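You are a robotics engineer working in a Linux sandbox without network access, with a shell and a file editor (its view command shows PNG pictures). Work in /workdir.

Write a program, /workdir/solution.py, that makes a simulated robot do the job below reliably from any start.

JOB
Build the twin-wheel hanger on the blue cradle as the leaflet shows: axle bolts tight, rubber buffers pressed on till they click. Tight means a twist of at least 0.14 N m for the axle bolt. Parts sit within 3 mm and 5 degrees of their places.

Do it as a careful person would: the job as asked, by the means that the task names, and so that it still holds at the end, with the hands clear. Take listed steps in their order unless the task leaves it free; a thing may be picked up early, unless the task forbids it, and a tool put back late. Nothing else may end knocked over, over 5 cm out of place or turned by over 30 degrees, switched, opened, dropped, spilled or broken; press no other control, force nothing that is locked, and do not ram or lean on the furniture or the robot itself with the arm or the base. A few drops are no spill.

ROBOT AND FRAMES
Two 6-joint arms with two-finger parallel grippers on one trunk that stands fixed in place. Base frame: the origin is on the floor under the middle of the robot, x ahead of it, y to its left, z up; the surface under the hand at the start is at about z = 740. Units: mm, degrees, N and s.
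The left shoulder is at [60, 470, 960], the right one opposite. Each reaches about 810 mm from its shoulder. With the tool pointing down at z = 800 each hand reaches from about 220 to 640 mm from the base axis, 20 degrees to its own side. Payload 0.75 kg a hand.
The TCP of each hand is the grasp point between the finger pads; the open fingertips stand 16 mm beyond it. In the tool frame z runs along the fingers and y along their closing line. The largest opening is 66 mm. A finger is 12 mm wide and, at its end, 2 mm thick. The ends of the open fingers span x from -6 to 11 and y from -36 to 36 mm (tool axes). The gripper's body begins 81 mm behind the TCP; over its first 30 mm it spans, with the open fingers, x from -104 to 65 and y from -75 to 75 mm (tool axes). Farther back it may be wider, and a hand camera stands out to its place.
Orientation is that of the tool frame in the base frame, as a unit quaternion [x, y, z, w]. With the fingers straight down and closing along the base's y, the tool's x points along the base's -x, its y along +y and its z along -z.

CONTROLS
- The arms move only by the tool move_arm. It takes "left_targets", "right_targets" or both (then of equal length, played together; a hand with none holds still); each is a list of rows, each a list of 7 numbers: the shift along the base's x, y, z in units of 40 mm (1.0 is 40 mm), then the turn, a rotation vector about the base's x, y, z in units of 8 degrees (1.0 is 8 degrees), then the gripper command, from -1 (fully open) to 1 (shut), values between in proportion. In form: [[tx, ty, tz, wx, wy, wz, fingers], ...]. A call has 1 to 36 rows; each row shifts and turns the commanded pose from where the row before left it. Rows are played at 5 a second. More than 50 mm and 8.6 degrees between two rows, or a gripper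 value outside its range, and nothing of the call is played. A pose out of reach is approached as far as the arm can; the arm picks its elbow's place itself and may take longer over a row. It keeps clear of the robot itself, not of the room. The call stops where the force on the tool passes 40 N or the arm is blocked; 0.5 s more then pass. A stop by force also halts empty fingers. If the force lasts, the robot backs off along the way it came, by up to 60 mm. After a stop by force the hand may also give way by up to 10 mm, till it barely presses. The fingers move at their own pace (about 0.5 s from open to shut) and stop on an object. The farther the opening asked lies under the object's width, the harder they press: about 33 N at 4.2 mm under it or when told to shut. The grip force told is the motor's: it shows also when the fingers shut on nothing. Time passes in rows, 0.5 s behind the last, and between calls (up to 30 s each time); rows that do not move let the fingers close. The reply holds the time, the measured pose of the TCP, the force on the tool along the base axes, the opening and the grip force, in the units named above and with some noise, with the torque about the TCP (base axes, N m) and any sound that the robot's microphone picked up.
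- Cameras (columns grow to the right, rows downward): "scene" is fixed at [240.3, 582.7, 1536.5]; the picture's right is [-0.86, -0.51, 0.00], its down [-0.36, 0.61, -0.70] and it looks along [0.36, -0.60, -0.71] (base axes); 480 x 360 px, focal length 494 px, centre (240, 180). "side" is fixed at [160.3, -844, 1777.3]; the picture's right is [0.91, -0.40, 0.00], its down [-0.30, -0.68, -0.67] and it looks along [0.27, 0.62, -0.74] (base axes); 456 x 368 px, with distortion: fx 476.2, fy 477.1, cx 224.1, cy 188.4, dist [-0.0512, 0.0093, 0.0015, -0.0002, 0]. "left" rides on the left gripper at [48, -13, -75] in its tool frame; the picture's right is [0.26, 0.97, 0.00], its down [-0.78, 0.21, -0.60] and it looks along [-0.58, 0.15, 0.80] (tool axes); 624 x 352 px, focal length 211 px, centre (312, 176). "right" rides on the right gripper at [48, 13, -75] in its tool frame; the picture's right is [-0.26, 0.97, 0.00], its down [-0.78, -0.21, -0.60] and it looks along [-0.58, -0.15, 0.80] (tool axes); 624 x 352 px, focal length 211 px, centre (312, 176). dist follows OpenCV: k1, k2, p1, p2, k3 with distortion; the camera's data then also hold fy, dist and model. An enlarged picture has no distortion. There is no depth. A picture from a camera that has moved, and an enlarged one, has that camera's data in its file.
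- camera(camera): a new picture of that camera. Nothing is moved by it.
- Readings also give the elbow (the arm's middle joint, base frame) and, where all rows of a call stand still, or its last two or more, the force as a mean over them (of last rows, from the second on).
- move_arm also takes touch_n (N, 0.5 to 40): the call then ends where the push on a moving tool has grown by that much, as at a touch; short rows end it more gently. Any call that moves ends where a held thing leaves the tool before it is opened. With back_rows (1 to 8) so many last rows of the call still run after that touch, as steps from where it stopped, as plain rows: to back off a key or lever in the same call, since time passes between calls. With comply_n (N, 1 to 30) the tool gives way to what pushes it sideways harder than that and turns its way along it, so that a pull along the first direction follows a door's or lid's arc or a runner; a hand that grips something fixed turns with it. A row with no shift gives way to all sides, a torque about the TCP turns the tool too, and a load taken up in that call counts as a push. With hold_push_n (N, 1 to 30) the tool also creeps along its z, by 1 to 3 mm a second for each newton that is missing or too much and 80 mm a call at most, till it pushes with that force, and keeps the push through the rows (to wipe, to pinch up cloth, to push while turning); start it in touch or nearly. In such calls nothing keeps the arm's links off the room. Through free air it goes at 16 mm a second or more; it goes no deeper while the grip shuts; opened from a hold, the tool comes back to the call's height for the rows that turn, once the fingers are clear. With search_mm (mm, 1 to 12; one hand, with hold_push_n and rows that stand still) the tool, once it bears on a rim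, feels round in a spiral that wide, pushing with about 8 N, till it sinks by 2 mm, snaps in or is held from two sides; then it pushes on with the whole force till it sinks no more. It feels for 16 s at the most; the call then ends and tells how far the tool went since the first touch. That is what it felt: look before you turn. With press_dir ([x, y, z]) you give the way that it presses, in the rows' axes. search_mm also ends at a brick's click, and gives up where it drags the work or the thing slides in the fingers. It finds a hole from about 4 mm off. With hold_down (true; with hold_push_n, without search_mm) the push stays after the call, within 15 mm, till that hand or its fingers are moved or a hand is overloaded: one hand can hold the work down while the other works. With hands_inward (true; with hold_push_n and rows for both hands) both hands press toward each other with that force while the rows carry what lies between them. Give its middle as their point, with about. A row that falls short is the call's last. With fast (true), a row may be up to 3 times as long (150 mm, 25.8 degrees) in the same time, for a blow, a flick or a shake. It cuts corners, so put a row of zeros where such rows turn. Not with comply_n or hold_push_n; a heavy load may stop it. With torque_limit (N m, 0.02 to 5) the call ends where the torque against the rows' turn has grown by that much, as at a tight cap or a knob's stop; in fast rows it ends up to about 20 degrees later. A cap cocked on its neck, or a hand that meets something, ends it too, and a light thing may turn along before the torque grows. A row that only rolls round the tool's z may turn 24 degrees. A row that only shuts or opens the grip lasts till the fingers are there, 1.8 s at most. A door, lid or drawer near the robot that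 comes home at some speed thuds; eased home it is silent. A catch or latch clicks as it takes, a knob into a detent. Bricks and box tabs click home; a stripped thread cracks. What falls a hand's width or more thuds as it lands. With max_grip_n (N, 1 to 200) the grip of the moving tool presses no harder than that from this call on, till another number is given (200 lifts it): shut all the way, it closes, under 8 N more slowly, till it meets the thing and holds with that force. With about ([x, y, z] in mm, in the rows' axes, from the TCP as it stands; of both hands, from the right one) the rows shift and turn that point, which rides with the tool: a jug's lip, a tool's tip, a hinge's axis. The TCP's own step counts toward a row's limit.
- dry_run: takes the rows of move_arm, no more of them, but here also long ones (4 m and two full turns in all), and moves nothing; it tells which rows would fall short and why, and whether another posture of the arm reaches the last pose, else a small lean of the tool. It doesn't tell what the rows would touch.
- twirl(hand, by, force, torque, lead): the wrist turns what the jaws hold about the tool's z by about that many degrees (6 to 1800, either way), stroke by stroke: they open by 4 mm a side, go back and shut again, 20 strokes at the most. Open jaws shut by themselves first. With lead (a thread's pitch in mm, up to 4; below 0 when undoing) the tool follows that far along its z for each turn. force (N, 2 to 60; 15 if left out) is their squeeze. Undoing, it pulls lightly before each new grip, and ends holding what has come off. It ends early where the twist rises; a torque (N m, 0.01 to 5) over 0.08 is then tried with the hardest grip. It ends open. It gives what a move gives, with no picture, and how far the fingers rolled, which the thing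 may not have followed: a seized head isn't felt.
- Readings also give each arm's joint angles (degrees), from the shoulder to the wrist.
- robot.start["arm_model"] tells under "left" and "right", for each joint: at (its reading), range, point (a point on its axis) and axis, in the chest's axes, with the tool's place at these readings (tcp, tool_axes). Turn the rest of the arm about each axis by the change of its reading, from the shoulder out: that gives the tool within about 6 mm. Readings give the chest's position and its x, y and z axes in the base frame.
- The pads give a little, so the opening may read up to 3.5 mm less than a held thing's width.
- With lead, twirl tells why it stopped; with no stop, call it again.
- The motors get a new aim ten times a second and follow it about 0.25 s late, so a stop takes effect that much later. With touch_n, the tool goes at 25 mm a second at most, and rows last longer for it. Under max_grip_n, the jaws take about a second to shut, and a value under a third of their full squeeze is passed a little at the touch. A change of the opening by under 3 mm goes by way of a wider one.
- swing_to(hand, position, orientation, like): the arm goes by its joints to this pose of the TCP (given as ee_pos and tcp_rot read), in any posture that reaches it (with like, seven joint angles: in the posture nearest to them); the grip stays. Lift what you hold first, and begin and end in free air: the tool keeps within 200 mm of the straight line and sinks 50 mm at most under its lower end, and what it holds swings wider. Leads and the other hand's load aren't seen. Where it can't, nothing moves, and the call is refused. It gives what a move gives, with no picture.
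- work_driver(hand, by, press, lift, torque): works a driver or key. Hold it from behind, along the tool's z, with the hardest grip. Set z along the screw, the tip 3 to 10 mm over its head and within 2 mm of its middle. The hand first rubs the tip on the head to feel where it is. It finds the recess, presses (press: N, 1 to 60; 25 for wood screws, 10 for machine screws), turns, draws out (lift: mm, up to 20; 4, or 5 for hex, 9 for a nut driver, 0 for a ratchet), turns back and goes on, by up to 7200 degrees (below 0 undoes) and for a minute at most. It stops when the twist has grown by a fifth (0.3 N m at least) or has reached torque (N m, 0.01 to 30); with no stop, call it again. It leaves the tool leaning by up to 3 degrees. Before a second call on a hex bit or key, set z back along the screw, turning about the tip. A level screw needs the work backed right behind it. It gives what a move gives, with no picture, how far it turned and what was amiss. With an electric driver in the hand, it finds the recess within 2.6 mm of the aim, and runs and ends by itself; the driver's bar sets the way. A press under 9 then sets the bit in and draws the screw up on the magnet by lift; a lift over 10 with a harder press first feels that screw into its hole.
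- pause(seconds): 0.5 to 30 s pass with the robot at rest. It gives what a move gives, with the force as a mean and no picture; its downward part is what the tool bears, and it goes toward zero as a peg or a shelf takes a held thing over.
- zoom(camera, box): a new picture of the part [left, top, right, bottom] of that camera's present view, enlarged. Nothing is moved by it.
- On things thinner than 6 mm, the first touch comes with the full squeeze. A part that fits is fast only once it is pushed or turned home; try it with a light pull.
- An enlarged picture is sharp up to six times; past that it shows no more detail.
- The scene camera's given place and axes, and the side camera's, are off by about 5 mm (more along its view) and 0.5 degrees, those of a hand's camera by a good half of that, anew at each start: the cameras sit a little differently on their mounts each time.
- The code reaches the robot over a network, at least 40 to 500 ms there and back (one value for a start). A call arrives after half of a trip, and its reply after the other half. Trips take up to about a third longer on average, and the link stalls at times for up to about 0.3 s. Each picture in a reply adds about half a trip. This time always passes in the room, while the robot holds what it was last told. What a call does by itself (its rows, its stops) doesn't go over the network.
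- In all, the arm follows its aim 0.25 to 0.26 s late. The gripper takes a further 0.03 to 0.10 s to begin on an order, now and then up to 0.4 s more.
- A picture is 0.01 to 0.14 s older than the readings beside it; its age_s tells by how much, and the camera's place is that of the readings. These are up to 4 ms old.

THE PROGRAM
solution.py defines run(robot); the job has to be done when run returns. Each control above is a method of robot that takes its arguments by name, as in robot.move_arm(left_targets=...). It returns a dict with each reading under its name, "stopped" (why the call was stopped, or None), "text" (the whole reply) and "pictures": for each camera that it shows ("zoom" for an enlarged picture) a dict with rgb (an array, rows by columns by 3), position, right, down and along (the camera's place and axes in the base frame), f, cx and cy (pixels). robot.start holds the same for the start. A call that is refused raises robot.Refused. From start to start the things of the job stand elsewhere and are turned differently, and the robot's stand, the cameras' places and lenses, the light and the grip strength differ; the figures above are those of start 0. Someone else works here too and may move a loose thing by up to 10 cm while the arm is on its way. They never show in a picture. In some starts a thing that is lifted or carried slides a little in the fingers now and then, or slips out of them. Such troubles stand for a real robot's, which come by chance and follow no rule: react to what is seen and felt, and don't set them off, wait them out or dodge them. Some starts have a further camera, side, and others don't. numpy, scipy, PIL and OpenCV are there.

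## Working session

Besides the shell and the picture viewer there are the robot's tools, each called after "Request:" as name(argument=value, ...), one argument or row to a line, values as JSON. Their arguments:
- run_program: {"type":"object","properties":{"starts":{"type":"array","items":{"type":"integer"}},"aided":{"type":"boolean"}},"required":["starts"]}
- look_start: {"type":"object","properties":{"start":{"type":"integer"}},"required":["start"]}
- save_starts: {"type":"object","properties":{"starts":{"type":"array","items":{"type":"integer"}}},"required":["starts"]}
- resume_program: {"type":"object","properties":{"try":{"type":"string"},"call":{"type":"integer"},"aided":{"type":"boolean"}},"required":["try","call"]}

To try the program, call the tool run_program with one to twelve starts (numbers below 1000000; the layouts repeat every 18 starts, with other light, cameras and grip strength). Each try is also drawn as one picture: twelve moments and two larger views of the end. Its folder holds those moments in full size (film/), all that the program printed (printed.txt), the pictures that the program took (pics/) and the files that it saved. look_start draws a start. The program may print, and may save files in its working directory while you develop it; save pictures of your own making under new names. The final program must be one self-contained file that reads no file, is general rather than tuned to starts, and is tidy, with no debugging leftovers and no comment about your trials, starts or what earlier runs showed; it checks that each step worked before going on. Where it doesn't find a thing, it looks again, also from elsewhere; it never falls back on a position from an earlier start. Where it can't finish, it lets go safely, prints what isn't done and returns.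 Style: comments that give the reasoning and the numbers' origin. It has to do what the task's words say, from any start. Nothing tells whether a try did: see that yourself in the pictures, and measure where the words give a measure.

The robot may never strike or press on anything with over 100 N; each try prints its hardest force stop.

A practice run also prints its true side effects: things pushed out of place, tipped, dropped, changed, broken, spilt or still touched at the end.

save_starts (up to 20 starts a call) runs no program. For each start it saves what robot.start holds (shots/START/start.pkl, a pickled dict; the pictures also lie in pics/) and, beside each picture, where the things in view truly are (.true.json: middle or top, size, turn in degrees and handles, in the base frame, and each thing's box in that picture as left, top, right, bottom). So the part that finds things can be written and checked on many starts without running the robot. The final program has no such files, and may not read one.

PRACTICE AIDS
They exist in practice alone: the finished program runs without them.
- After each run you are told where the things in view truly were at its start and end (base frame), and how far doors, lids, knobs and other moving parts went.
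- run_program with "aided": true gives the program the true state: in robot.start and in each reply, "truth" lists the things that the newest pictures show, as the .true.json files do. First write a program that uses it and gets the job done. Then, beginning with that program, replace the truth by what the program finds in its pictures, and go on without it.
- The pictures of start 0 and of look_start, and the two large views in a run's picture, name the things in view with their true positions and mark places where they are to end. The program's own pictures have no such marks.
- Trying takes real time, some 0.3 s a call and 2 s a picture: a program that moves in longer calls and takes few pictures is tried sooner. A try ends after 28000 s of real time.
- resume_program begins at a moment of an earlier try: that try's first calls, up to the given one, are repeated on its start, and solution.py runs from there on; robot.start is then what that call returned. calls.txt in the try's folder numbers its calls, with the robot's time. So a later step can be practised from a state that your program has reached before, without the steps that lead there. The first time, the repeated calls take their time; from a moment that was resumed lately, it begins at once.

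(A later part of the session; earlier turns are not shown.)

```bash
cd /workdir && cat src/i_hands.py
```

```text
# ----------------------------------------------------------------------------------------------
# Handling: measuring from close by, picking up and setting down
# ----------------------------------------------------------------------------------------------

WEIGHT = dict(frame=4.7, wheel=0.4, bush=0.15, washer=0.05, bolt=0.35, buffer=0.05)     # N, from their sizes
HARDEST = 200
SQUEEZE = dict(frame=HARDEST, wheel=15, bush=15, washer=12, bolt=25, buffer=15)         # N
PIVOT = np.array([np.mean(PINS), 0, 0])     # on the cradle; the frame has some 2 degrees of play about it


class Hands(Bench):
    # ---- measuring ----

    def sight(self, arm, spot, hiding=()):
        """A view, with the arm measured against the cradle and the hanger as far as they are in it."""
        view = arm.look(spot)
        start = view.T = arm.model(view.q) @ arm.mount
        arm.believe(view, arm.camera_doubt(view.q))
        before = [thing.T for thing in self.built]
        camera = Freedom([view, arm.part] if arm.part else view, arm.camera_doubt(view.q))
        play = [Freedom(self.built, [0.3, 0.3, 0, 0, 0, 1], self.cradle.T @ pose(PIVOT))] if self.built else []
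        found = fit(view, [self.cradle, *self.built[:1]], [camera, *play], [*self.known, *hiding]).values()
        count = sum(n for _, n in found)
        if count < 60 or sum(share * n for share, n in found) < FOUND * count:
            view.T, camera.doubt = start, arm.camera_doubt(view.q)
            for thing, T in zip(self.built, before):
                thing.T = T
        view.doubt = camera.doubt + np.diag([0.3] * 3 + [0.1] * 3) ** 2
        arm.believe(view, view.doubt)
        return view

    def step_back(self, arm):
        arm.follow(arm.line(pose([-12, 12 * SIDES[arm.side], 20]) @ arm.T), 15)

    def locate(self, arm, thing, seat=None):
        """Measures a thing from close by, and if need be from a little higher, where it glints differently.
        If it isn't about where it was, it has to be looked for anew."""
        lying = angle(thing.T[:3, 2], UP) > 45
        for again in (False, True):
            if again:
                self.step_back(arm)
            view = self.sight(arm, (thing.middle, thing.radius + 10))
            start, was = view.T, seat() if seat else thing.T
            for wider in (1, 2.5):
                view.T, thing.T = start, was
                rest = 0.5 * wider ** (1 + lying)       # what has fallen may lie on other things
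                sigma = wider * np.r_[3, 3, 2, 2, 2, 2] if thing is self.frame else [2.5 * wider, 2.5 * wider, rest, rest, rest, 5 * wider * lying]
                share, count = fit(view, [thing], [Freedom(thing, sigma, pose(thing.middle)), Freedom(view, view.doubt)], self.known)[thing]
                if share > (0.45 if thing.name == 'bolt' and wider == 1 else 0.58) and count > 25:
                    arm.believe(view, view.doubt)
                    return view
            thing.T = was
        self.forget(thing)
        raise Trouble(f'the {thing.name} is not where it was expected')

    def post_watcher(self, arm, place):
        """Takes the other hand to where it sees a place from the side, well clear of this one."""
        other = self.arms[1 - self.arms.index(arm)]
        way = unit((place - other.shoulder) * [1, 1, 0])
        self.travel(other, pose((place - 235 * way) * [1, 1, 0] + (BENCH + 125) * UP, tool_axes(heading(way), 20)), FULLY_OPEN)
        return other

    def measure_hold(self, arm, spot, watcher=None):
        """Measures the arm and how the thing sits in its fingers; gives the views. The thing turns most easily
        about their closing line, and may have slid."""
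        self.check_grip(arm)
        part, views = arm.part, [self.sight(watcher, spot, make_fingers(arm.width, arm.T))] if watcher else []
        views.append(self.sight(arm, spot))
        options, watched_from = [], views[0].T
        pads = arm.T @ pose(TIP - [0, 0, 4])
        for slid, turned in [(1, 0), (3.5, 0)] + [(2, turned) for turned in (15, -15, 30, -30) if watcher]:
            part.T, views[0].T = pads @ pose(R=ry(turned)) @ inv(pads) @ arm.T @ arm.in_hand, watched_from
            freedom = Freedom(part, [1.5 * slid, 0.6, 1.5 * slid, 1.5, 3 * slid, 1.5], pads)
            share, count = fit(views, [part], [freedom] + [Freedom(view, view.doubt) for view in views[:-1]],
                               self.known + make_fingers(arm.width, arm.T))[part]
            options.append(((share - 0.08 * (slid > 1)) * (count > 15), part.T))
            if options[-1][0] > 0.78:
                break
        share, T = max(options, key=lambda option: option[0])
        if share > 0.4:
            arm.in_hand = inv(arm.T) @ T
        arm.carry_along()
        if share <= 0.4:
            raise Trouble(f'the {part.name} is not to be seen in the hand')
        return views

    # ---- picking up ----

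    def descend(self, arm, goal, opening, over=6.0):
        """From the height of a look, takes the open fingers down round a thing; the last stretch goes by feel.
        Tells how far they stay short."""
        arm.follow(arm.line(raised(goal, over + 1), raised(goal, HOVER)), 10, opening)
        arm.settle(raised(goal, over), TIP, 1.0, 3)
        return arm.lower(goal, TIP, 2.0, 10)

    def take_hold(self, arm, thing, in_hand):
        arm.part, arm.in_hand, thing.held = thing, in_hand, True
        arm.load, arm.held_width, arm.source, arm.troubles = WEIGHT[thing.name], arm.width, thing.T, 0

    def pick(self, arm, key, thing):
        """Grips a thing where it lies. If a look from close by shows it elsewhere, the hand goes there and looks again."""
        self.use(arm)
        over = None
        for _ in range(3):
            way = self.room(thing).reaches([arm], thing, thing.T, [(arm, key)]).get((arm, key))
            if not way:
                raise Trouble(f'the {thing.name} is out of reach')
            _, goal, opening, width = way
            if over is not None and (abs(pose_error(goal, over)) < 10).all():
                break
            over = goal
            self.travel(arm, raised(goal, HOVER), FULLY_OPEN)
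            self.locate(arm, thing)
        self.failed.append(goal)
        self.descend(arm, goal, opening)
        arm.set_fingers(0, max_grip_n=SQUEEZE[thing.name])
        if not width - 5.5 < arm.width < width + 2:
            raise Trouble(f'the grip on the {thing.name} failed')
        self.failed.pop()
        # The closing fingers push the thing to the middle between them, and turn it square to them.
        hold = inv(arm.T) @ thing.T
        if thing is self.frame:
            square, point = turn_onto(hold[:3, 1] * np.sign(hold[1, 1]), [0, 1, 0]), FORK_GRIP * [1, key[1][0], 1]
        elif key[1] == 'pinch':
            square, point = turn_onto(hold[:3, 2] * np.sign(hold[1, 2]), [0, 1, 0]), thing.grip * UP
        else:
            square, point = turn_onto(hold[:3, 2], hold[:3, 2] * [1, 0, 1]), (22 if key[1] == 'shank' else thing.grip) * UP
        point = app(hold, point)
        self.take_hold(arm, thing, pose([0, -point[1], 0]) @ about(point, square) @ hold)

    def stages(self, thing):
        """Free places on the cradle where a thing can be set down for a new grip, each 2 mm over its floor."""
        if thing is self.frame:     # on both pads, with its tail beside the pins
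            places = [pose([17, 55 * side, PLATE]) for side in (1, -1)]
        elif thing.name == 'wheel':
            places = [pose([-10, 50 * side, PLATE]) for side in (1, -1)]
        else:
            ways = [(0, 0)] if thing.name != 'bolt' else []
            if thing.name == 'bolt' or angle(thing.T[:3, 2], UP) > 135:      # what stands on its head is laid down first
                ways += [(tilt, yaw) for tilt in thing.rests if 0 < tilt < 180 for yaw in range(0, 360, 45)]
            places = [pose([-65, 65 * side, 0]) @ thing.resting(*way) for side in (1, -1) for way in ways]
        places = [raised(self.cradle.T @ place, CRADLE_TOP + 2) for place in places]
        return [T for T in places if all(norm(app(T, thing.centre) - part.middle) > 50 for part in self.loose if part is not thing)]

    def plan(self, thing, seat, stages):
        """The arm and grip that take a thing to its seat. Where no one grip serves well at both ends, they take
        it to a stage instead. Costs up to 7 are easy; a stage costs 4."""
        room = self.room(thing)
        here, there = (room.reaches(self.arms, thing, T) for T in (thing.T, seat))
        best = *best_carry(here, there), None
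        for stage in stages:
            if best[0] > 7 and (abs(pose_error(stage, thing.T)) > 15).any():
                between = room.reaches(self.arms, thing, stage, {*here, *there})
                cost, arm, key = best_carry(here, between)
                cost += min(best_carry(between, there)[0], 25) + 4
                best = min(best, (cost, arm, key, stage), key=lambda plan: plan[0])
        return best

    def fetch(self, thing, seat, may_lift=True):
        """Grips a thing so that it can be put on its seat; gives the arm."""
        for _ in range(4):
            if thing.held:
                return next(arm for arm in self.arms if arm.part is thing)
            cost, arm, key, stage = self.plan(thing, seat, self.stages(thing) if may_lift else [])
            note(thing.name, arm and arm.side[0], key, round(cost, 1), 'stage' * (stage is not None))
            if arm is None:
                break
            self.pick(arm, key, thing)
            if stage is not None:
                self.set_down(arm, stage)
        raise Trouble(f'there is no way to grip the {thing.name}')

    # ---- carrying and setting down ----

    def check_grip(self, arm):
        if arm.width < arm.held_width - 3:
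            raise Trouble(f'the {arm.part.name} has slipped from the fingers')

    def tool_for(self, arm, target, like):
        """The tool pose that gives the held thing this pose. A round part only needs its axis to be right."""
        R = target[:3, :3]
        if arm.part is not self.frame:
            R = turn_onto((like @ arm.in_hand)[:3, 2], R[:, 2]) @ (like @ arm.in_hand)[:3, :3]
        return pose(target[:3, 3], R) @ inv(arm.in_hand)

    def easiest_hold(self, arm, target):
        """The cost and the tool pose of the easiest way to hold the thing in a pose; a round one may be spun."""
        poses = [target @ pose(R=rz(spin)) @ inv(arm.in_hand) for spin in ([0] if arm.part is self.frame else range(0, 360, 5))]
        cost, goal, _ = self.room().easiest(arm, [(0, T) for T in poses], arm.width, arm.part)
        return (cost, goal) if goal is not None else min(((strain(arm, T) + 50, T) for T in poses), key=lambda option: option[0])

    def carry(self, arm, target, height, planned=None):
        """Takes the held thing to a height over a pose, holding it as is easiest in the planned pose."""
        cost, goal = self.easiest_hold(arm, target if planned is None else planned)
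        if cost == np.inf:
            raise Trouble(f'the {arm.part.name} is held so that it does not reach its place')
        goal = self.tool_for(arm, target, goal)
        self.use(arm)
        self.rise(arm, 25)      # slowly, for it may stand on a peg
        self.travel(arm, raised(goal, height))
        return goal

    def bring(self, arm, target, entry=0.0, planned=None, watched=False, beside=None):
        """Brings the held thing to 3 mm over a pose's entry, measured from close by; gives the tool pose at the
        target. That is a function, as it may be known better after each look. The hand's own camera can't tell
        a long part's tilt, so the other hand may watch; it also measures a loose part beside the target."""
        part = arm.part
        goal = self.carry(arm, target(), entry + HOVER, planned)
        self.measure_hold(arm, (part.middle - HOVER / 2 * UP, part.radius + HOVER / 2))
        watcher = None
        for look in range(4):
            goal = self.tool_for(arm, target(), goal)
            if not allowed(arm.joints(raised(goal, entry))):
                raise Trouble(f'the {part.name} has turned in the fingers')
            if look and (abs(pose_error(raised(goal, entry + 10), arm.T)) < [6, 6, 8, 5, 5, 5]).all():
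                break
            arm.follow(arm.line(raised(goal, entry + 10)), 8)
            watcher = watcher or watched and self.post_watcher(arm, part.p)
            views = self.measure_hold(arm, (part.middle - 8 * UP, part.radius + 12), watcher)
            if beside:
                was, scene = beside.T, self.known + make_fingers(arm.width, arm.T)
                if fit(views, [beside], [Freedom(beside, [1.5, 1.5, 0.3, 0, 0, 0])], scene)[beside][0] < 0.45:
                    beside.T = was
        else:
            raise Trouble(f'the {part.name} does not keep still in the fingers')
        point = self.lead_point(arm)
        for height in (7, 4):
            arm.nudge(raised(goal, entry + height), point)
        arm.settle(raised(goal, entry + 3), point)
        return goal

    def lead_point(self, arm):
        """The point of the held thing that has to be most exact, in the tool's frame."""
        return app(arm.in_hand, PIVOT - [FRAME_SEAT[0, 3], 0, 0] if arm.part is self.frame else [0, 0, 0])

    def fingertip_height(self, arm, tool):
        return app(tool, hand_points(arm.width)[0])[:, 2].min()

    def let_go(self, arm, room=5.0):
        part, arm.part, arm.load = arm.part, None, 0.0
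        if part:
            part.held = False
        arm.set_fingers(arm.width + 2 + 2 * room)

    def rise(self, arm, height=HOVER):
        arm.follow(arm.line(raised(arm.T, height)), 10)

    def set_down(self, arm, stage):
        """By feel; the next grip begins with a look anyway."""
        part = arm.part
        goal = self.carry(arm, stage, 10)
        self.check_grip(arm)
        arm.lower(raised(goal, -12), app(arm.in_hand, part.centre), 2.0, 8)
        part.T = pose([*part.p[:2], stage[2, 3] - 2], stage[:3, :3])
        arm.part = None
        part.held = False
        self.let_go(arm)
        self.rise(arm)

    def put_away(self, arm):
        part = arm.part
        places = self.stages(part) + [raised(arm.source, 2)] * (part.name in ('wheel', 'bolt'))
        if not places:
            raise Trouble(f'there is no room to set the {part.name} down')
        self.set_down(arm, min(places, key=lambda place: self.easiest_hold(arm, place)[0]))

    def recover(self):
        """After trouble: makes each arm's command known again and takes its hand clear. A thing that is still
        held gets one more try with the same grip, and is then set down."""
        for arm in self.arms:
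            arm.swing(arm.q)
            part = arm.part
            if not part or arm.width < arm.held_width - 3:
                self.let_go(arm)
                if part:
                    self.forget(part)
            if arm.T[2, 3] < CARRY_HEIGHT + 30:
                self.rise(arm)
        for arm in self.arms:
            if arm.part:
                arm.troubles += 1
                if arm.troubles > 1:
                    self.put_away(arm)
```

```bash
cd /workdir && cat src/j_job.py
```

```text
# ----------------------------------------------------------------------------------------------
# The job, in the leaflet's order
# ----------------------------------------------------------------------------------------------

# The height of each part's underside over the frame's when it is home.
SEATS = dict(wheel=PLATE, bush=PLATE, washer=PLATE + 27, bolt=PLATE + 29 - 30.5, buffer=PLATE)
THREAD, PITCH = 3.5, 1.2        # a loose bolt stands this high over its seat, and is tight after three turns


class Job(Hands):
    def __init__(self, robot):
        super().__init__(robot)
        self.obstacles = []     # where the fingertips met something that was not seen
        self.steps = {'find the cradle': self.begin, 'put the frame on its pins': self.place_frame}
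        for actions in ([('slide in the {} wheel', self.place_wheel)], [('put in the {} bush', self.place_bush)],
                        [('lay on the {} washer', self.place_washer)],
                        [('put in the {} bolt', self.place_bolt), ('tighten the {} bolt', self.tighten)],
                        [('press on the {} buffer', self.place_buffer)]):
            for name, side in SIDES.items():
                self.steps.update({words.format(name): partial(action, side) for words, action in actions})

    def seat(self, name, side):
        return self.frame.T @ pose([0, side * (STUD_Y if name == 'buffer' else AXLE_Y), SEATS[name]])

    def seated(self, name, side):
        return next(part for part in self.built if part.name == name and (part.p - self.frame.p)[1] * side > 0)

    def choose(self, name, side):
        """The part that is in a hand already, or else the one nearest to its seat."""
        for arm in self.arms:
            if arm.part:
                return arm.part
        self.search(name)
        parts = [part for part in self.loose if part.name == name]
        if not parts:
            raise Trouble(f'no {name} is to be found')
        return min(parts, key=lambda part: norm(part.p - self.seat(name, side)[:3, 3]))

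    def inspect(self, arm, thing, seat):
        """Rises and looks at a thing that was let go at its seat; gives how far it is off (mm)."""
        self.rise(arm)
        thing.T = seat()
        self.locate(arm, thing, seat)
        note(thing.name, 'off', thing.p - seat()[:3, 3])
        return thing.p - seat()[:3, 3]

    def accept(self, part):
        self.loose.remove(part)
        self.built.append(part)

    def place_frame(self):
        """The frame is lifted onto the cradle by its tail. That grip has neither the reach nor the room to set
        it on the pins, so it is wheeled there by a fork."""
        frame, seat = self.frame, self.cradle.T @ FRAME_SEAT
        for _ in range(7):
            self.search('frame')
            if frame.T is None:
                raise Trouble('the frame is not to be found')
            at_pins = app(frame.T @ inv(FRAME_SEAT), PIVOT) - app(self.cradle.T, PIVOT)
            note('frame', frame.p - seat[:3, 3], rotvec(frame.T[:3, :3]), at_pins)
            if frame.held:
                self.put_away(next(arm for arm in self.arms if arm.part))
            elif norm(at_pins[:2]) < 2 and max(frame.p[2] - seat[2, 3], at_pins[2]) < 2.5 and norm(rotvec(frame.T[:3, :3])) < 3:
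                frame.T = level(frame.T, seat[2, 3])
                self.built.append(frame)
                return
            elif self.on_cradle(frame.T):
                self.wheel_frame(seat, True)
            elif self.plan_lift(frame.T, 1.5):
                self.lift_frame()
            else:
                self.look_over_frame()
                if not self.plan_lift(frame.T, 1.5):
                    self.wheel_frame(self.place_to_lift_from(), False)
        raise Trouble('the frame does not get onto its pins')

    def on_cradle(self, T):
        return (abs(app(inv(self.cradle.T) @ T, [*FRAME_WEIGHT_AT, 0])[:2]) < [90, 122]).all()

    def look_at_frame(self, arm):
        view = self.locate(arm, self.frame)
        if not self.on_cradle(self.frame.T):
            self.measure_rest(view)

    def look_over_frame(self):
        ways = self.room(self.frame).reaches(self.arms, self.frame, self.frame.T)
        if not ways:
            raise Trouble('the frame is out of reach')
        arm, key = min(ways, key=lambda key: ways[key][0])
        self.use(arm)
        self.travel(arm, raised(ways[arm, key][1], 70), FULLY_OPEN)
        self.look_at_frame(arm)

    def plan_lift(self, T, gap):
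        """The easiest arm and grip to take the frame from a pose to the cradle, with this gap round the fingers."""
        room, options = self.room(self.frame), []
        for grip in map(tail_grip, (15, 20, 25, 30)):
            sweep = [app(T @ pose([-back, 0, 0]) @ grip, hand_points(opening)[0]) for back, opening in ((6, 46), (0, 46), (0, 38))]
            if room.gap(np.vstack(sweep), self.frame) > gap and all(norm(app(T @ grip, TIP) - spot) > 10 for spot in self.obstacles):
                options += [(strain(arm, T @ grip) + room.crowding(T @ grip, 46, self.frame) + strain(arm, stage @ grip), arm, grip)
                            for arm in self.arms for stage in self.stages(self.frame)]
        best = min(options, key=lambda option: option[0], default=[np.inf])
        return best[1:] if best[0] < 20 else None

    def place_to_lift_from(self):
        """The nearest pose on the wooden rest that leaves room for the fingers under the tail."""
        steps = np.r_[np.arange(-36, 37, 6), np.arange(48, 200, 16), -np.arange(48, 200, 16)]
        for x, y, turn in sorted(product(steps, steps, (0, 15, -15, 30, -30)), key=lambda move: norm(move[:2]) + 2 * abs(move[2])):
            T = level(self.frame.T, BENCH) @ pose([x, y, 0]) @ about([-30, 0, 0], rz(turn))
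            if abs(self.floor(app(T, self.frame.underside), self.frame).max() - BENCH - REST_TOP) < 1:      # on the rest and on nothing else
                T = self.frame_at_rest(T)
                if self.plan_lift(T, 4):
                    note('shift', x, y, turn)
                    return T
        raise Trouble('there is no way to get the fingers under the frame')

    def lift_frame(self):
        frame, over = self.frame, None
        for _ in range(3):
            plan = self.plan_lift(frame.T, 1.5)
            if not plan:
                return
            arm, grip = plan
            behind = frame.T @ pose([-5, 0, 0]) @ grip
            if over is not None and arm is over[0] and (abs(pose_error(behind, over[1])) < 11).all():
                break
            over = arm, behind
            self.use(arm)
            self.travel(arm, raised(behind, HOVER + 15), FULLY_OPEN)
            self.look_at_frame(arm)
        note('lift', arm.side[0], round(angle(grip[:3, 2], -UP)))
        if self.descend(arm, behind, 46, 14) > 2:
            self.obstacles.append(app(frame.T @ grip, TIP))
            raise Trouble('the fingers do not get down beside the tail of the frame')
        # The fingers push the frame ahead of them, before and after they have centred it, to be sure of the touch.
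        for ahead in (2.5, 4.5):
            arm.set_fingers(41)
            for _ in range(3):
                arm.nudge(frame.T @ pose([ahead, 0, 0]) @ grip, TIP)
            arm.set_fingers(0, max_grip_n=HARDEST)
        frame.T, start = arm.T @ inv(grip), arm.T
        if not 33 < arm.width < 38:
            raise Trouble('the grip on the frame failed')
        self.take_hold(arm, frame, inv(grip))
        try:
            self.rise(arm, 14)
            self.measure_hold(arm, (frame.middle, frame.radius))
            note('hold', pose_error(inv(arm.in_hand), grip, TIP))
            if norm(rotvec((arm.in_hand @ grip)[:3, :3])) > 5:
                raise Trouble('the frame tips in the fingers')
        except Trouble:
            arm.in_hand = inv(grip)
            arm.follow(arm.line(start), 4, push=0)
            self.let_go(arm)
            arm.follow(arm.line(behind), 4, push=0)
            raise

    def wheel_frame(self, goal, onto_pins):
        """Moves the frame like a barrow: a fork is lifted, and the far end of the crossbar slides along, so that
        the grip bears no twist. On the cradle the tail is lifted 7 mm over the pins. On the bench it goes higher,
        or it would drag the rest along."""
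        frame, room = self.frame, self.room(self.frame)
        floor, high = (BENCH + CRADLE_TOP, 17) if self.on_cradle(goal) else (BENCH, 36)

        def tilted(T, side, height=high):
            return level(T, floor) @ about([0, -118 * side, 0], rx(side * height / 118 / RAD))

        def ways(T):
            drag = {side: max(-self.rest.gap(app(tilted(T, side), frame.underside)), 0) if self.rest.T is not None else 0 for side in (1, -1)}
            return {(arm, key): [(cost + strain(arm, tilted(T, key[1][0]) @ inv(T) @ tool)) / 2 + drag[key[1][0]]]
                    for (arm, key), (cost, tool, *_) in room.reaches(self.arms, frame, T).items()}

        here = ways(frame.T)
        cost, arm, key = best_carry(here, ways(goal))
        if cost > 25:       # half the turn, for now
            goal, onto_pins = self.frame_at_rest(goal @ pose(R=rz(heading((inv(goal) @ frame.T)[:, 0]) / 2))), False
            cost, arm, key = best_carry(here, ways(goal))
        if cost == np.inf:
            raise Trouble('the frame is out of reach')
        note('wheel', arm.side[0], key, round(cost, 1))
        self.pick(arm, key, frame)
        tool = lambda T, height=high: tilted(T, key[1][0], height) @ inv(arm.in_hand)
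        try:
            arm.load *= 0.7
            up = tool(frame.T)
            arm.follow([*arm.line(up), *arm.line(tool(goal), up)], 8, push=0)
            if onto_pins:
                for height in (16, 13):
                    self.measure_hold(arm, (frame.middle, frame.radius))
                    arm.settle(tool(goal, height), self.lead_point(arm), 0.7, 5)
                left = arm.lower(tool(goal, 0), self.lead_point(arm), 1.5, 10, PIN_TOP - 4, 25, partial(tool, goal))
                note('left', round(left, 1))
                arm.relax()
            else:
                arm.follow(arm.line(goal @ inv(arm.in_hand)), 5, push=arm.load)
        finally:
            self.let_go(arm)
        self.rise(arm)
        frame.T = goal
        self.look_at_frame(arm)

    def place_wheel(self, side):
        """The wheel is set on the wooden pad, which is as high as the frame's plate, and slid into the fork."""
        wheel, seat = self.choose('wheel', side), lambda: self.seat('wheel', side)
        in_fork = not wheel.held and norm(wheel.p - seat()[:3, 3]) < 43
        arm = self.fetch(wheel, seat(), not in_fork)
        if not in_fork:
            goal = self.bring(arm, lambda: seat() @ pose([-48, 0, 0]), planned=seat())
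            arm.lower(raised(goal, -3), self.lead_point(arm), 1.5, 7)
        centred = lambda: pose([*(seat()[:2, 3] - wheel.p[:2]), 0]) @ arm.T
        try:
            arm.follow(arm.line(centred()), 6, push=1.5)
            self.measure_hold(arm, (wheel.middle, 40))
            arm.settle(centred(), self.lead_point(arm), 0.4, 6)
        finally:        # lifted from under the fork, it would take the frame along
            self.let_go(arm)
        if norm(self.inspect(arm, wheel, seat)[:2]) > 1.5:      # the chamfer of its bore takes up 2.6 mm
            raise Trouble('the wheel is not under the hole of its fork')
        self.accept(wheel)

    def place_bush(self, side):
        """The bush falls the last 3.5 mm, as the fingertips reach under its flange. The fork's hole has less play
        than the arm: a bush that catches on its rim is let go, and its chamfer leads it in from 1.9 mm off."""
        bush, over = self.choose('bush', side), lambda: raised(self.seat('bush', side), 3.5)
        entry = FORK_TOP - PLATE - 3.5
        for _ in range(3):
            in_fork = not bush.held and norm((bush.p - over()[:3, 3])[:2]) < 5 and bush.p[2] < over()[2, 3] + entry - 3
            arm = self.fetch(bush, over(), not in_fork)
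            goal = self.tool_for(arm, over(), arm.T) if in_fork else self.bring(arm, over, entry, watched=True)
            point = self.lead_point(arm)
            left = arm.lower(goal, point, 1.5, 5, entry - 10)
            if left < entry - 4.5:      # through the fork: now it pushes the wheel into line
                arm.lower(goal, point, 1.5, 9, entry - 10)
            else:
                arm.settle(raised(goal, min(left, entry)), point, 0.9, 6)
                note('rim', round(left - entry, 1), pose_error(goal, arm.T, point)[:3])
                if norm(pose_error(goal, arm.T, point)[:2]) > 1.3:
                    raise Trouble('the bush does not get over its hole')
                arm.relax()
            self.let_go(arm)
            self.rise(arm)
            height = self.find_standing(arm, bush, side, (0, 9, 17, 23))
            if height is None:
                self.forget(bush)
                raise Trouble('the bush does not stand in its hole')
            if height < 3:
                bush.T = level(bush.T, self.seat('bush', side)[2, 3])
                return self.accept(bush)
        raise Trouble('the bush does not go down')

    def place_washer(self, side):
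        """A washer is as wide as the flange under it: a light squeeze on both brings them into line."""
        washer, bush = self.choose('washer', side), self.seated('bush', side)
        seat = lambda: pose([*app(bush.T, 27 * UP)[:2], self.seat('washer', side)[2, 3]])
        tips_at = lambda height: raised(goal, seat()[2, 3] + height - self.fingertip_height(arm, goal))
        off = washer.p - seat()[:3, 3]
        if washer.held or norm(off) > 8:
            arm = self.fetch(washer, seat())
            goal = self.bring(arm, seat, 2.0)
            arm.lower(tips_at(0.5), self.lead_point(arm), 1.0, 6)
            arm.settle(tips_at(0.5), self.lead_point(arm), 0.6, 3)
            self.let_go(arm, 4)
            arm.lower(tips_at(-2.5), TIP, 1.5, 8)
        else:       # it lies off the middle: the fingers have to close along that line
            poses = [(10 * (1 - (T[:2, 1] @ unit(off[:2])) ** 2), T) for key, _, poses in grips(washer, seat()) if key[1] == 'top' for _, T in poses]
            (_, goal, opening), arm = min(((self.room().easiest(arm, poses, 26, washer), arm) for arm in self.arms), key=lambda way: way[0][0])
            if goal is None:
                raise Trouble('the washer is out of reach')
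            self.use(arm)
            self.travel(arm, raised(goal, HOVER), FULLY_OPEN)
            self.locate(arm, washer)
            self.descend(arm, tips_at(-2.5), opening)
        arm.set_fingers(0, max_grip_n=6)
        self.let_go(arm)
        if norm(self.inspect(arm, washer, seat)[:2]) > 1.6:      # the bush's chamfer takes up 1.8 mm
            raise Trouble('the washer is not in line with its bush')
        self.accept(washer)

    def place_bolt(self, side):
        """The tip is aimed at the washer's hole, and from there on at the thread."""
        bolt, washer = self.choose('bolt', side), self.seated('washer', side)
        loose = lambda: raised(self.seat('bolt', side), THREAD)
        arm = self.fetch(bolt, raised(loose(), 14))
        entry = SEATS['washer'] + washer.height - SEATS['bolt'] - THREAD
        goal = self.bring(arm, lambda: pose([*washer.p[:2], loose()[2, 3]]), entry, watched=True, beside=washer)
        point = self.lead_point(arm)
        arm.lower(raised(goal, entry - 3.5), point, 0.8, 6, patience=25)
        goal = self.tool_for(arm, loose(), goal)
        arm.lower(raised(goal, max(washer.p[2] + 4 - self.fingertip_height(arm, goal), 1)), point, 2.0, 8, patience=15)
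        note('bolt in', bolt.p - loose()[:3, 3])
        if bolt.p[2] > loose()[2, 3] + entry - 8:       # so deep in, it falls the rest of the way
            raise Trouble('the bolt does not go in')
        self.let_go(arm)
        self.rise(arm)
        bolt.T = loose()
        if self.find_standing(arm, bolt, side) is None:
            self.forget(bolt)
            raise Trouble('the bolt does not stand in its bush')
        self.accept(bolt)

    def find_standing(self, arm, part, side, heights=(0.5, THREAD)):
        """Measures a bush or a bolt that stands in a fork at about one of these heights over its seat; gives that
        height, or None if it is not there. The second look is from a little higher, where it glints differently."""
        bolt = part.name == 'bolt'
        for again in (False, True):
            if again:
                self.step_back(arm)
            view = self.sight(arm, (app(self.seat(part.name, side), (part.grip + np.mean(heights)) * UP), 20 + np.ptp(heights) / 2))
            seat, start, options = self.seat(part.name, side), view.T, []
            for height, yaw in product(heights, (0, 20, 40) if bolt else [0]):
                part.T, view.T = raised(seat, height) @ pose(R=rz(yaw)), start
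                tilt = 0.6 + height / 6
                freedom = Freedom(part, [0.8, 0.8, 1.5, tilt, tilt, 7 * bolt], pose(app(self.frame.T, [0, side * AXLE_Y, FORK_TOP])))
                options.append((fit(view, [part], [freedom, Freedom(view, view.doubt)], self.known)[part][0] - height / 300, part.T))
            share, part.T = max(options, key=lambda option: option[0])
            note('stands', part.name, round(share, 2), part.p - seat[:3, 3])
            if share > (0.45 if bolt else 0.58):
                return part.p[2] - seat[2, 3]

    def plan_strokes(self, bolt):
        """The arm, the lean and the first azimuth with which a stroke of 60 degrees round a bolt is easiest."""
        room, options = self.room(), []
        for arm, lean, first in product(self.arms, range(10, 55, 5), range(-90, 150, 10)):
            poses = [head_grip(bolt, lean, first - turn) for turn in (0, 30, 60)]
            cost = sum(strain(arm, T) for T in poses)
            if cost < np.inf:
                options.append((cost + sum(room.crowding(T, 34, bolt) for T in poses), arm, lean, first))
        best = min(options, key=lambda option: option[0], default=[np.inf])
        if best[0] == np.inf:
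            raise Trouble('the bolt is out of reach')
        return best

    def tighten(self, side):
        """The leaning hand swings round the bolt in strokes of 60 degrees, from one pair of flats to the next.

        Once the bolt is tight, the head's corners prise the fingers apart. Against the hardest grip that takes
        about 0.3 N m, twice what is asked, and the thread bears it."""
        bolt = self.seated('bolt', side)
        cost, arm, lean, first = self.plan_strokes(bolt)
        tool = partial(head_grip, bolt, lean)
        arc = lambda start, end: [arm.joints(tool(azimuth)) for azimuth in np.linspace(start, end, 13)[1:]]
        note('turn', arm.side[0], lean, first, round(cost, 1))
        self.use(arm)
        self.travel(arm, raised(tool(first - 30), HOVER), FULLY_OPEN)
        height = self.find_standing(arm, bolt, side)
        if height is None:
            raise Trouble('the head of the bolt is not to be made out')
        start = first - (first - heading(bolt.T[:, 0]) - 30) % 60       # here the fingers face two flats
        arm.follow(arm.line(raised(tool(start), HOVER)))
        self.descend(arm, tool(start), 34)
        arm.set_fingers(0, max_grip_n=HARDEST)
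        flats, twists = 18.6, [0.0, 0.0]        # the flats are 19 mm apart, and the pads give
        for stroke in range(28):
            # Near its seat the bolt is felt in short steps, so that the fingers never ride over the corners.
            near, azimuth = min(height, THREAD) - stroke * PITCH / 6 < 1.3, start
            while azimuth > first - 60:
                step = 60 if not near else 15 if twists[-1] < np.median(twists) + 0.07 and arm.width < flats + 0.3 else 6
                arm.follow(arc(azimuth, max(azimuth - step, first - 60)), 40, 0, bool(azimuth == start), push=2)
                if not 15 < arm.width < 23:
                    raise Trouble('the fingers have lost the head of the bolt')
                idle, azimuth, flats = np.median(twists), azimuth - step, min(flats, arm.width)
                twists.append(arm.twist)
                if min(twists[-2:]) > idle + 0.2 or (arm.width > flats + 0.9 and arm.twist > idle + 0.004 * arm.squeeze):
                    note('tight', stroke, arm.width, idle, twists[-5:], arm.squeeze)
                    self.let_go(arm, 6)
                    self.rise(arm)
                    height = self.find_standing(arm, bolt, side)
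                    if height is None or height > THREAD / 2 + 0.3:
                        raise Trouble('the bolt is stiff, but its head is not seen on the washer')
                    return
            arm.follow(arc(first - 60, first), 40, 34, True)
            start = first
        raise Trouble('the bolt does not get tight')

    def place_buffer(self, side):
        buffer, seat = self.choose('buffer', side), lambda: self.seat('buffer', side)
        entry = STUD_TOP - PLATE
        on_stud = not buffer.held and norm(buffer.p - seat()[:3, 3]) < entry
        arm = self.fetch(buffer, seat(), not on_stud)
        arm.clicked = False
        if not on_stud:
            goal = self.bring(arm, seat, entry, watched=True)
            if arm.lower(raised(goal, entry - 5), self.lead_point(arm), 1.0, 10, 2, 35) > 2.5:
                raise Trouble('the buffer does not go onto its stud')
        try:
            for push in (4, 6, 9, 12, 16, 20):
                if not arm.clicked:
                    down = np.clip(buffer.p[2] - seat()[2, 3], 0, 3.5) + 0.5
                    arm.follow(arm.line(raised(arm.T, -down)), 2, push=push)
            note('buffer', arm.clicked, push, buffer.p - seat()[:3, 3])
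            arm.relax()
            # The bolts have turned the frame to the end of its play; the buffer is a handle to set it straight.
            straighten = about(app(self.cradle.T, PIVOT), rz(-heading(self.frame.T[:, 0])))
            arm.settle(straighten @ arm.T, TIP, 1.0, 6)
            for thing in self.built:
                thing.T = straighten @ thing.T
        finally:        # pulled up, it would take the frame along
            self.let_go(arm)
        off = self.inspect(arm, buffer, seat)
        note('yaw', heading(self.frame.T[:, 0]))
        if norm(off) > 3 or not (arm.clicked or on_stud):      # after two pushes of 20 N it can't go further
            raise Trouble('the buffer has not clicked home')
        self.accept(buffer)


def run(robot):
    job, troubles = Job(robot), (Trouble, robot.Refused, np.linalg.LinAlgError)
    left, tries = list(job.steps), 0
    while left and tries < 7:
        try:
            if tries and job.cradle.T is not None:
                job.recover()
            job.steps[left[0]]()
            mark(job, left[0])
            left, tries = left[1:], 0
        except troubles as trouble:
            print(f'{left[0]}: {trouble}')
            tries += 1
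    for arm in job.arms:
        for action in ([lambda arm: job.recover()] if left else []) + [lambda arm: arm.part and job.put_away(arm), job.park]:
            try:
                action(arm)
            except troubles as trouble:
                print(trouble)
    print('Not done: ' + '; '.join(left) if left else 'The hanger is built.')
```

```bash
cd /workdir && cat dev/dbg.py dev/xd.py dev/x.py dev/build.py dev/lib.py dev/ed.py; cat /tmp/smoke.py; ls runs | tail -30
```

```text
# ---- dev only ----
import pickle,time,traceback
LOG=[]; TM={}
class Spy:
    def __init__(s,r): s.r=r; s.n=0; s.start=r.start; s.Refused=r.Refused; s.truth=None; s.time=0
    def __getattr__(s,name):
        def call(**k):
            s.n+=1; t0=time.time(); o=getattr(s.r,name)(**k); TM[name]=TM.get(name,0)+time.time()-t0; s.time=o.get('time',s.time)
            for p in o.get('pictures',{}).values(): p['call']=s.n
            if o.get('truth'): s.truth=o['truth']; LOG.append(dict(kind='truth',n=s.n,truth=o['truth']))
            if name=='move_arm' or name=='pause':
                t=o['text']; sd='left' if 'left_targets' in k else 'right'
                LOG.append(dict(kind='move',n=s.n,side=sd,text=t,time=o['time'],pos=o[sd+'_ee_pos'],rot=o[sd+'_tcp_rot'],F=o[sd+'_wrist_force'],M=o[sd+'_moment'],w=o[sd+'_gripper_width'],stopped=o['stopped']))
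            return o
        return call
_pinit=Picture.__init__
def _p(self,d): _pinit(self,d); self.call=d.get('call')
Picture.__init__=_p
_fit=fit
def _bd(b): return dict(name=b.name,T=b.T.copy(),held=b.held)
def fit(views,bodies,freedoms,scene=(),coarse=True):
    import sys
    V=views if isinstance(views,list) else [views]; before=[b.T.copy() for b in bodies]; T0=V[-1].T.copy()
    r=_fit(views,bodies,freedoms,scene,coarse)
    for v in V: LOG.append(dict(kind='fit',by=sys._getframe(1).f_code.co_name,n=SPY.n,calls=[p.call for p in v.pictures],T=v.T.copy(),T0=T0,fingers=[f.T.copy() for f in v.fingers],before=before,
        bodies=[_bd(b) for b in bodies],scene=[_bd(b) for b in scene if b not in bodies],res=[r[b] for b in bodies],moved=[f.moved for f in freedoms],sd=[np.sqrt(np.diag(f.doubt)) for f in freedoms],grey=getattr(v,'grey',None)))
    return r
_play=Arm.play
def _pl(self,*a,**k):
    import sys
    try: return _play(self,*a,**k)
    finally: LOG.append(dict(kind='play',by=sys._getframe(1).f_code.co_name+'<'+sys._getframe(2).f_code.co_name,n=SPY.n,side=self.side,T=self.T,q=self.q.copy(),aim=self.aim,way=self.way.copy(),part=None if self.part is None else self.part.T.copy(),w=self.width))
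Arm.play=_pl
def dump(J):
    A=[{k:(v.copy() if hasattr(v,'copy') else v) for k,v in a.__dict__.items() if k not in('robot','part')} for a in J.arms]
    return dict(arms=A,fixed=[b.T for b in (J.cradle,J.frame,J.board,J.rest)],loose=[_bd(b) for b in J.loose],built=[_bd(b) for b in J.built],lost=J.lost_at,wood=J.wood)
def restore(J,S):
    for a,d in zip(J.arms,S['arms']): a.__dict__.update(dict(clicked=False,held_width=0,**{}),**d)
    for b,T in zip((J.cradle,J.frame,J.board,J.rest),S['fixed']): b.T=T
    def mk(d):
        if d['name']=='frame': return J.frame
        p=Part(d['name']); p.T=d['T']; return p
    J.loose=[mk(d) for d in S['loose']]; J.built=[mk(d) for d in S['built']]; J.lost_at=S.get('lost')
def resumed(robot,run,name):
    m=[e for e in pickle.load(open(f'/workdir/runs/{run}/log.pkl','rb')) if e['kind']=='mark' and e['name']==name][-1]
    init=Arm.__init__; Arm.__init__=lambda s,r,side: s.__dict__.update(robot=r,part=None)
    J=Job(robot); Arm.__init__=init; restore(J,m['state']); robot.n=m['n']
    return J
def go_on(robot,run,name,last=None):
    """the real run from a mark on"""
    global Job
    J=resumed(robot,run,name); K=list(J.steps); K=K[K.index(name)+1:K.index(last)+1 if last else None]
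    J.steps={k:J.steps[k] for k in K}; Job=lambda r:J; _run(robot)
def mark(J,name): LOG.append(dict(kind='mark',name=name,n=SPY.n,time=SPY.time,state=dump(J)))
def note(*a):
    if a[0]=='left':
        LIMIT.append(0)
        if len(LIMIT)>5: raise RuntimeError('too many barrow moves')
    t=' '.join(str(x) for x in a).replace('np.float64',''); LOG.append(dict(kind='note',n=SPY.n,text=t))
_run=run; _print=print
LIMIT=[7]
def print(*a):
    _pr(*a); LIMIT[0]-=1
    if LIMIT[0]==0: raise RuntimeError('too many troubles')
def _pr(*a): _print(SPY.n,*[str(x).replace('; the commanded pose is now the measured one','')[:(50 if str(x).startswith('Not done') else 130)] for x in a]); LOG.append(dict(kind='note',n=SPY.n,text='!! '+' '.join(map(str,a))))
def run(robot):
    global SPY
    SPY=Spy(robot); np.set_printoptions(precision=1,suppress=True,linewidth=200); t=time.time()
    try: dev(SPY)
    except Exception: _pr(' < '.join(f'{f.name}:{f.lineno}' for f in traceback.extract_tb(__import__('sys').exc_info()[2])[::-1]),traceback.format_exc().strip().split('\n')[-1])
    finally:
        pickle.dump(LOG,open('log.pkl','wb')); _pr('calls',SPY.n,'sim',round(SPY.time),'real',round(time.time()-t))
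def upto(robot,last):
    global Job
    J=Job(robot); K=list(J.steps); J.steps={k:J.steps[k] for k in K[:K.index(last)+1]}; Job=lambda r:J; _run(robot)
DROPS={189:'bush bolt buffer',190:'washer buffer bush',193:'bush washer wheel',196:'buffer bolt washer',197:'wheel bush bolt'}
def which(robot):
    p=robot.start['pictures']['scene']['position']
    for n in DROPS:
        if norm(np.subtract(pickle.load(open(f'/workdir/shots/{n}/start.pkl','rb'))['pictures']['scene']['position'],p))<0.2: return n
def dev(robot):
    n=which(robot)
    if n:
        todo=DROPS[n].split(); rng=np.random.default_rng(n); LIMIT[0]=12; travel=Bench.travel
        def tr(self,arm,goal,opening=None):
            if arm.part and arm.part.name in todo:
                todo.remove(arm.part.name); follow=arm.follow; frac=rng.uniform(0.15,0.9)
                def cut(path,*a,**k):
                    del arm.follow
                    follow(path[:int(len(path)*frac)+1],*a,**k); note('DROP',arm.part.name,arm.part.p)
                    arm.set_fingers(arm.width+14); arm.set_fingers(0); raise Trouble('dropped on purpose')
                arm.follow=cut
            travel(self,arm,goal,opening)
        Bench.travel=tr; Job.tighten=lambda s,side:None
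    _run(robot)
def dev(robot): _run(robot)
import sys,glob
parts=[open(f).read() for f in sorted(glob.glob('/workdir/src/[a-z]_*.py'))]+[open('/workdir/dev/'+f).read() for f in sys.argv[1:]]
open('/workdir/solution.py','w').write(''.join(parts))
compile(''.join(parts),'s','exec')
import glob as _g
for _f in sorted(_g.glob('/workdir/src/[a-y]_*.py')): exec(compile(open(_f).read(),_f,'exec'))
import json,pickle,glob,sys,time
np.set_printoptions(precision=2,suppress=True,linewidth=200)
def loadpic(png):
    d=json.load(open(png[:-4]+'.json')); d['rgb']=cv2.imread(png)[:,:,::-1].copy(); return d
def overlay(view,pic,bodies,scene=(),s=1):
    im=cv2.resize(pic.rgb,None,fx=s,fy=s,interpolation=cv2.INTER_CUBIC).copy()
    for b in bodies:
        e=Edges(view,pic,b,list(bodies)+list(scene))
        if not len(e): continue
        pl,cl=e.peaks(3); ok=((abs(pl)<1.3)&(cl>.25)).any(1)
        for (u,v),k in zip(e.uv*s,ok): cv2.circle(im,(int(u),int(v)),0 if s==1 else 1,(0,255,0) if k else (255,0,255),-1)
    return im
def sheet(ims,cols,out='/workdir/dev/m.png',scale=1):
    w=max(i.shape[1] for i in ims);h=max(i.shape[0] for i in ims)
    M=np.zeros(((len(ims)+cols-1)//cols*h,w*cols,3),np.uint8)
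    for k,i in enumerate(ims): M[k//cols*h:k//cols*h+i.shape[0],k%cols*w:k%cols*w+i.shape[1]]=i
    if scale!=1: M=cv2.resize(M,None,fx=scale,fy=scale,interpolation=cv2.INTER_AREA)
    cv2.imwrite(out,M[:,:,::-1])
def mkbody(d):
    n=d['name']
    if n=='finger':
        mkbody.k=1-getattr(mkbody,'k',1); b=make_fingers(0,np.eye(4))[mkbody.k]; b.T=d['T'].copy(); return b
    b={'cradle':make_cradle,'frame':make_frame,'board':make_board,'rest':make_rest}.get(n,lambda:Part(n))(); b.T=d['T'].copy(); b.held=d.get('held',False); return b
def picof(run,call):
    return Picture(loadpic(picfile(run,call)))
@lru_cache
def _picmap(run):
    calls=[int(l.split()[0]) for l in open(run+'/calls.txt') if len(l.split())>3 and l.split()[0].isdigit() and l.split()[3] in('camera','zoom')]
    files=sorted((f for f in glob.glob(run+'/pics/*.png') if not f.split('/')[-1].startswith('000')),key=lambda f:int(f.split('/')[-1].split('_')[0]))
    return dict(zip(calls[::-1],files[::-1]))
def picfile(run,call): return _picmap(run)[call]
def viewof(run,e):
    ps=[picof(run,c) for c in e['calls']]; v=View(ps[0],e['T'].copy()); v.pictures=ps; v.grey=e['grey']
    v.fingers=[Body('finger',f.shapes,f.hiding,T) for f,T in zip(make_fingers(0,np.eye(4)),e['fingers'])]
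    for p in ps:
        if v.fingers: v.mask_fingers(p)
    return v
def crop(im,uv,r,size=200):
    u,v=map(int,uv); r=int(r); p=cv2.copyMakeBorder(im,r,r,r,r,cv2.BORDER_CONSTANT); u=min(max(u,0),im.shape[1]); v=min(max(v,0),im.shape[0])
    return cv2.resize(p[v:v+2*r,u:u+2*r],(size,size),interpolation=cv2.INTER_AREA if 2*r>size else cv2.INTER_CUBIC)
def label(im,t): 
    im=im.copy(); cv2.putText(im,str(t),(2,11),0,.4,(255,255,0),1); return im
def loadlog(run): return pickle.load(open(run+'/log.pkl','rb'))
def sub(f,*pairs):
    f='/workdir/src/'+f; s=open(f).read()
    for a,b in zip(pairs[::2],pairs[1::2]):
        assert s.count(a)==1,(f,a,s.count(a)); s=s.replace(a,b)
    open(f,'w').write(s)
def between(f,a,b,new):
    f='/workdir/src/'+f; s=open(f).read(); i=s.index(a); j=s.index(b,i) if b else len(s)
    open(f,'w').write(s[:i]+new+s[j:])
exec(open('/workdir/dev/lib.py').read())
note=print
run='/workdir/runs/026_start144'; L=loadlog(run)
S=[e for e in L if e['kind']=='mark'][-1]['state']
B=Bench.__new__(Bench); B.cradle,B.frame,B.rest,B.board=make_cradle(),make_frame(),make_rest(),make_board()
for b,T in zip((B.cradle,B.frame,B.board,B.rest),S['fixed']): b.T=T
B.built=[B.frame]+[mkbody(d) for d in S['built'][1:]]; B.loose=[mkbody(d) for d in S['loose'] if d['name']!='bush']
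for e in L:
    if e['kind']=='fit' and e['by']=='orient' and 401<e['n']<462:
        v=viewof(run,e); alike=[p for p in B.built[1:]+B.loose if p.name=='bush']
        g=matches(v,Part('bush'),BENCH+16,[0],alike)[:3]; print(e['n'],[(round(s,2),p) for s,p,_ in g])
        for s,p,_ in g:
            if s>.48: B.identify_part(v,p,'bush')
        for p in B.loose:
            if p.name=='bush': print('   found',p.middle,p.T[:3,2]); B.loose.remove(p)
print(B.cradle.p)
022_start123
023_start111
023_start129
023_start147
024_start111
024_start129
024_start147
025_start108
025_start111
025_start114
025_start123
026_start132
026_start138
026_start144
026_start152
026_start159
026_start165
027_start165
029_start111
029_start123
029_start181
029_start182
029_start184
029_start185
029_start189
029_start190
029_start191
029_start193
029_start196
029_start197
```

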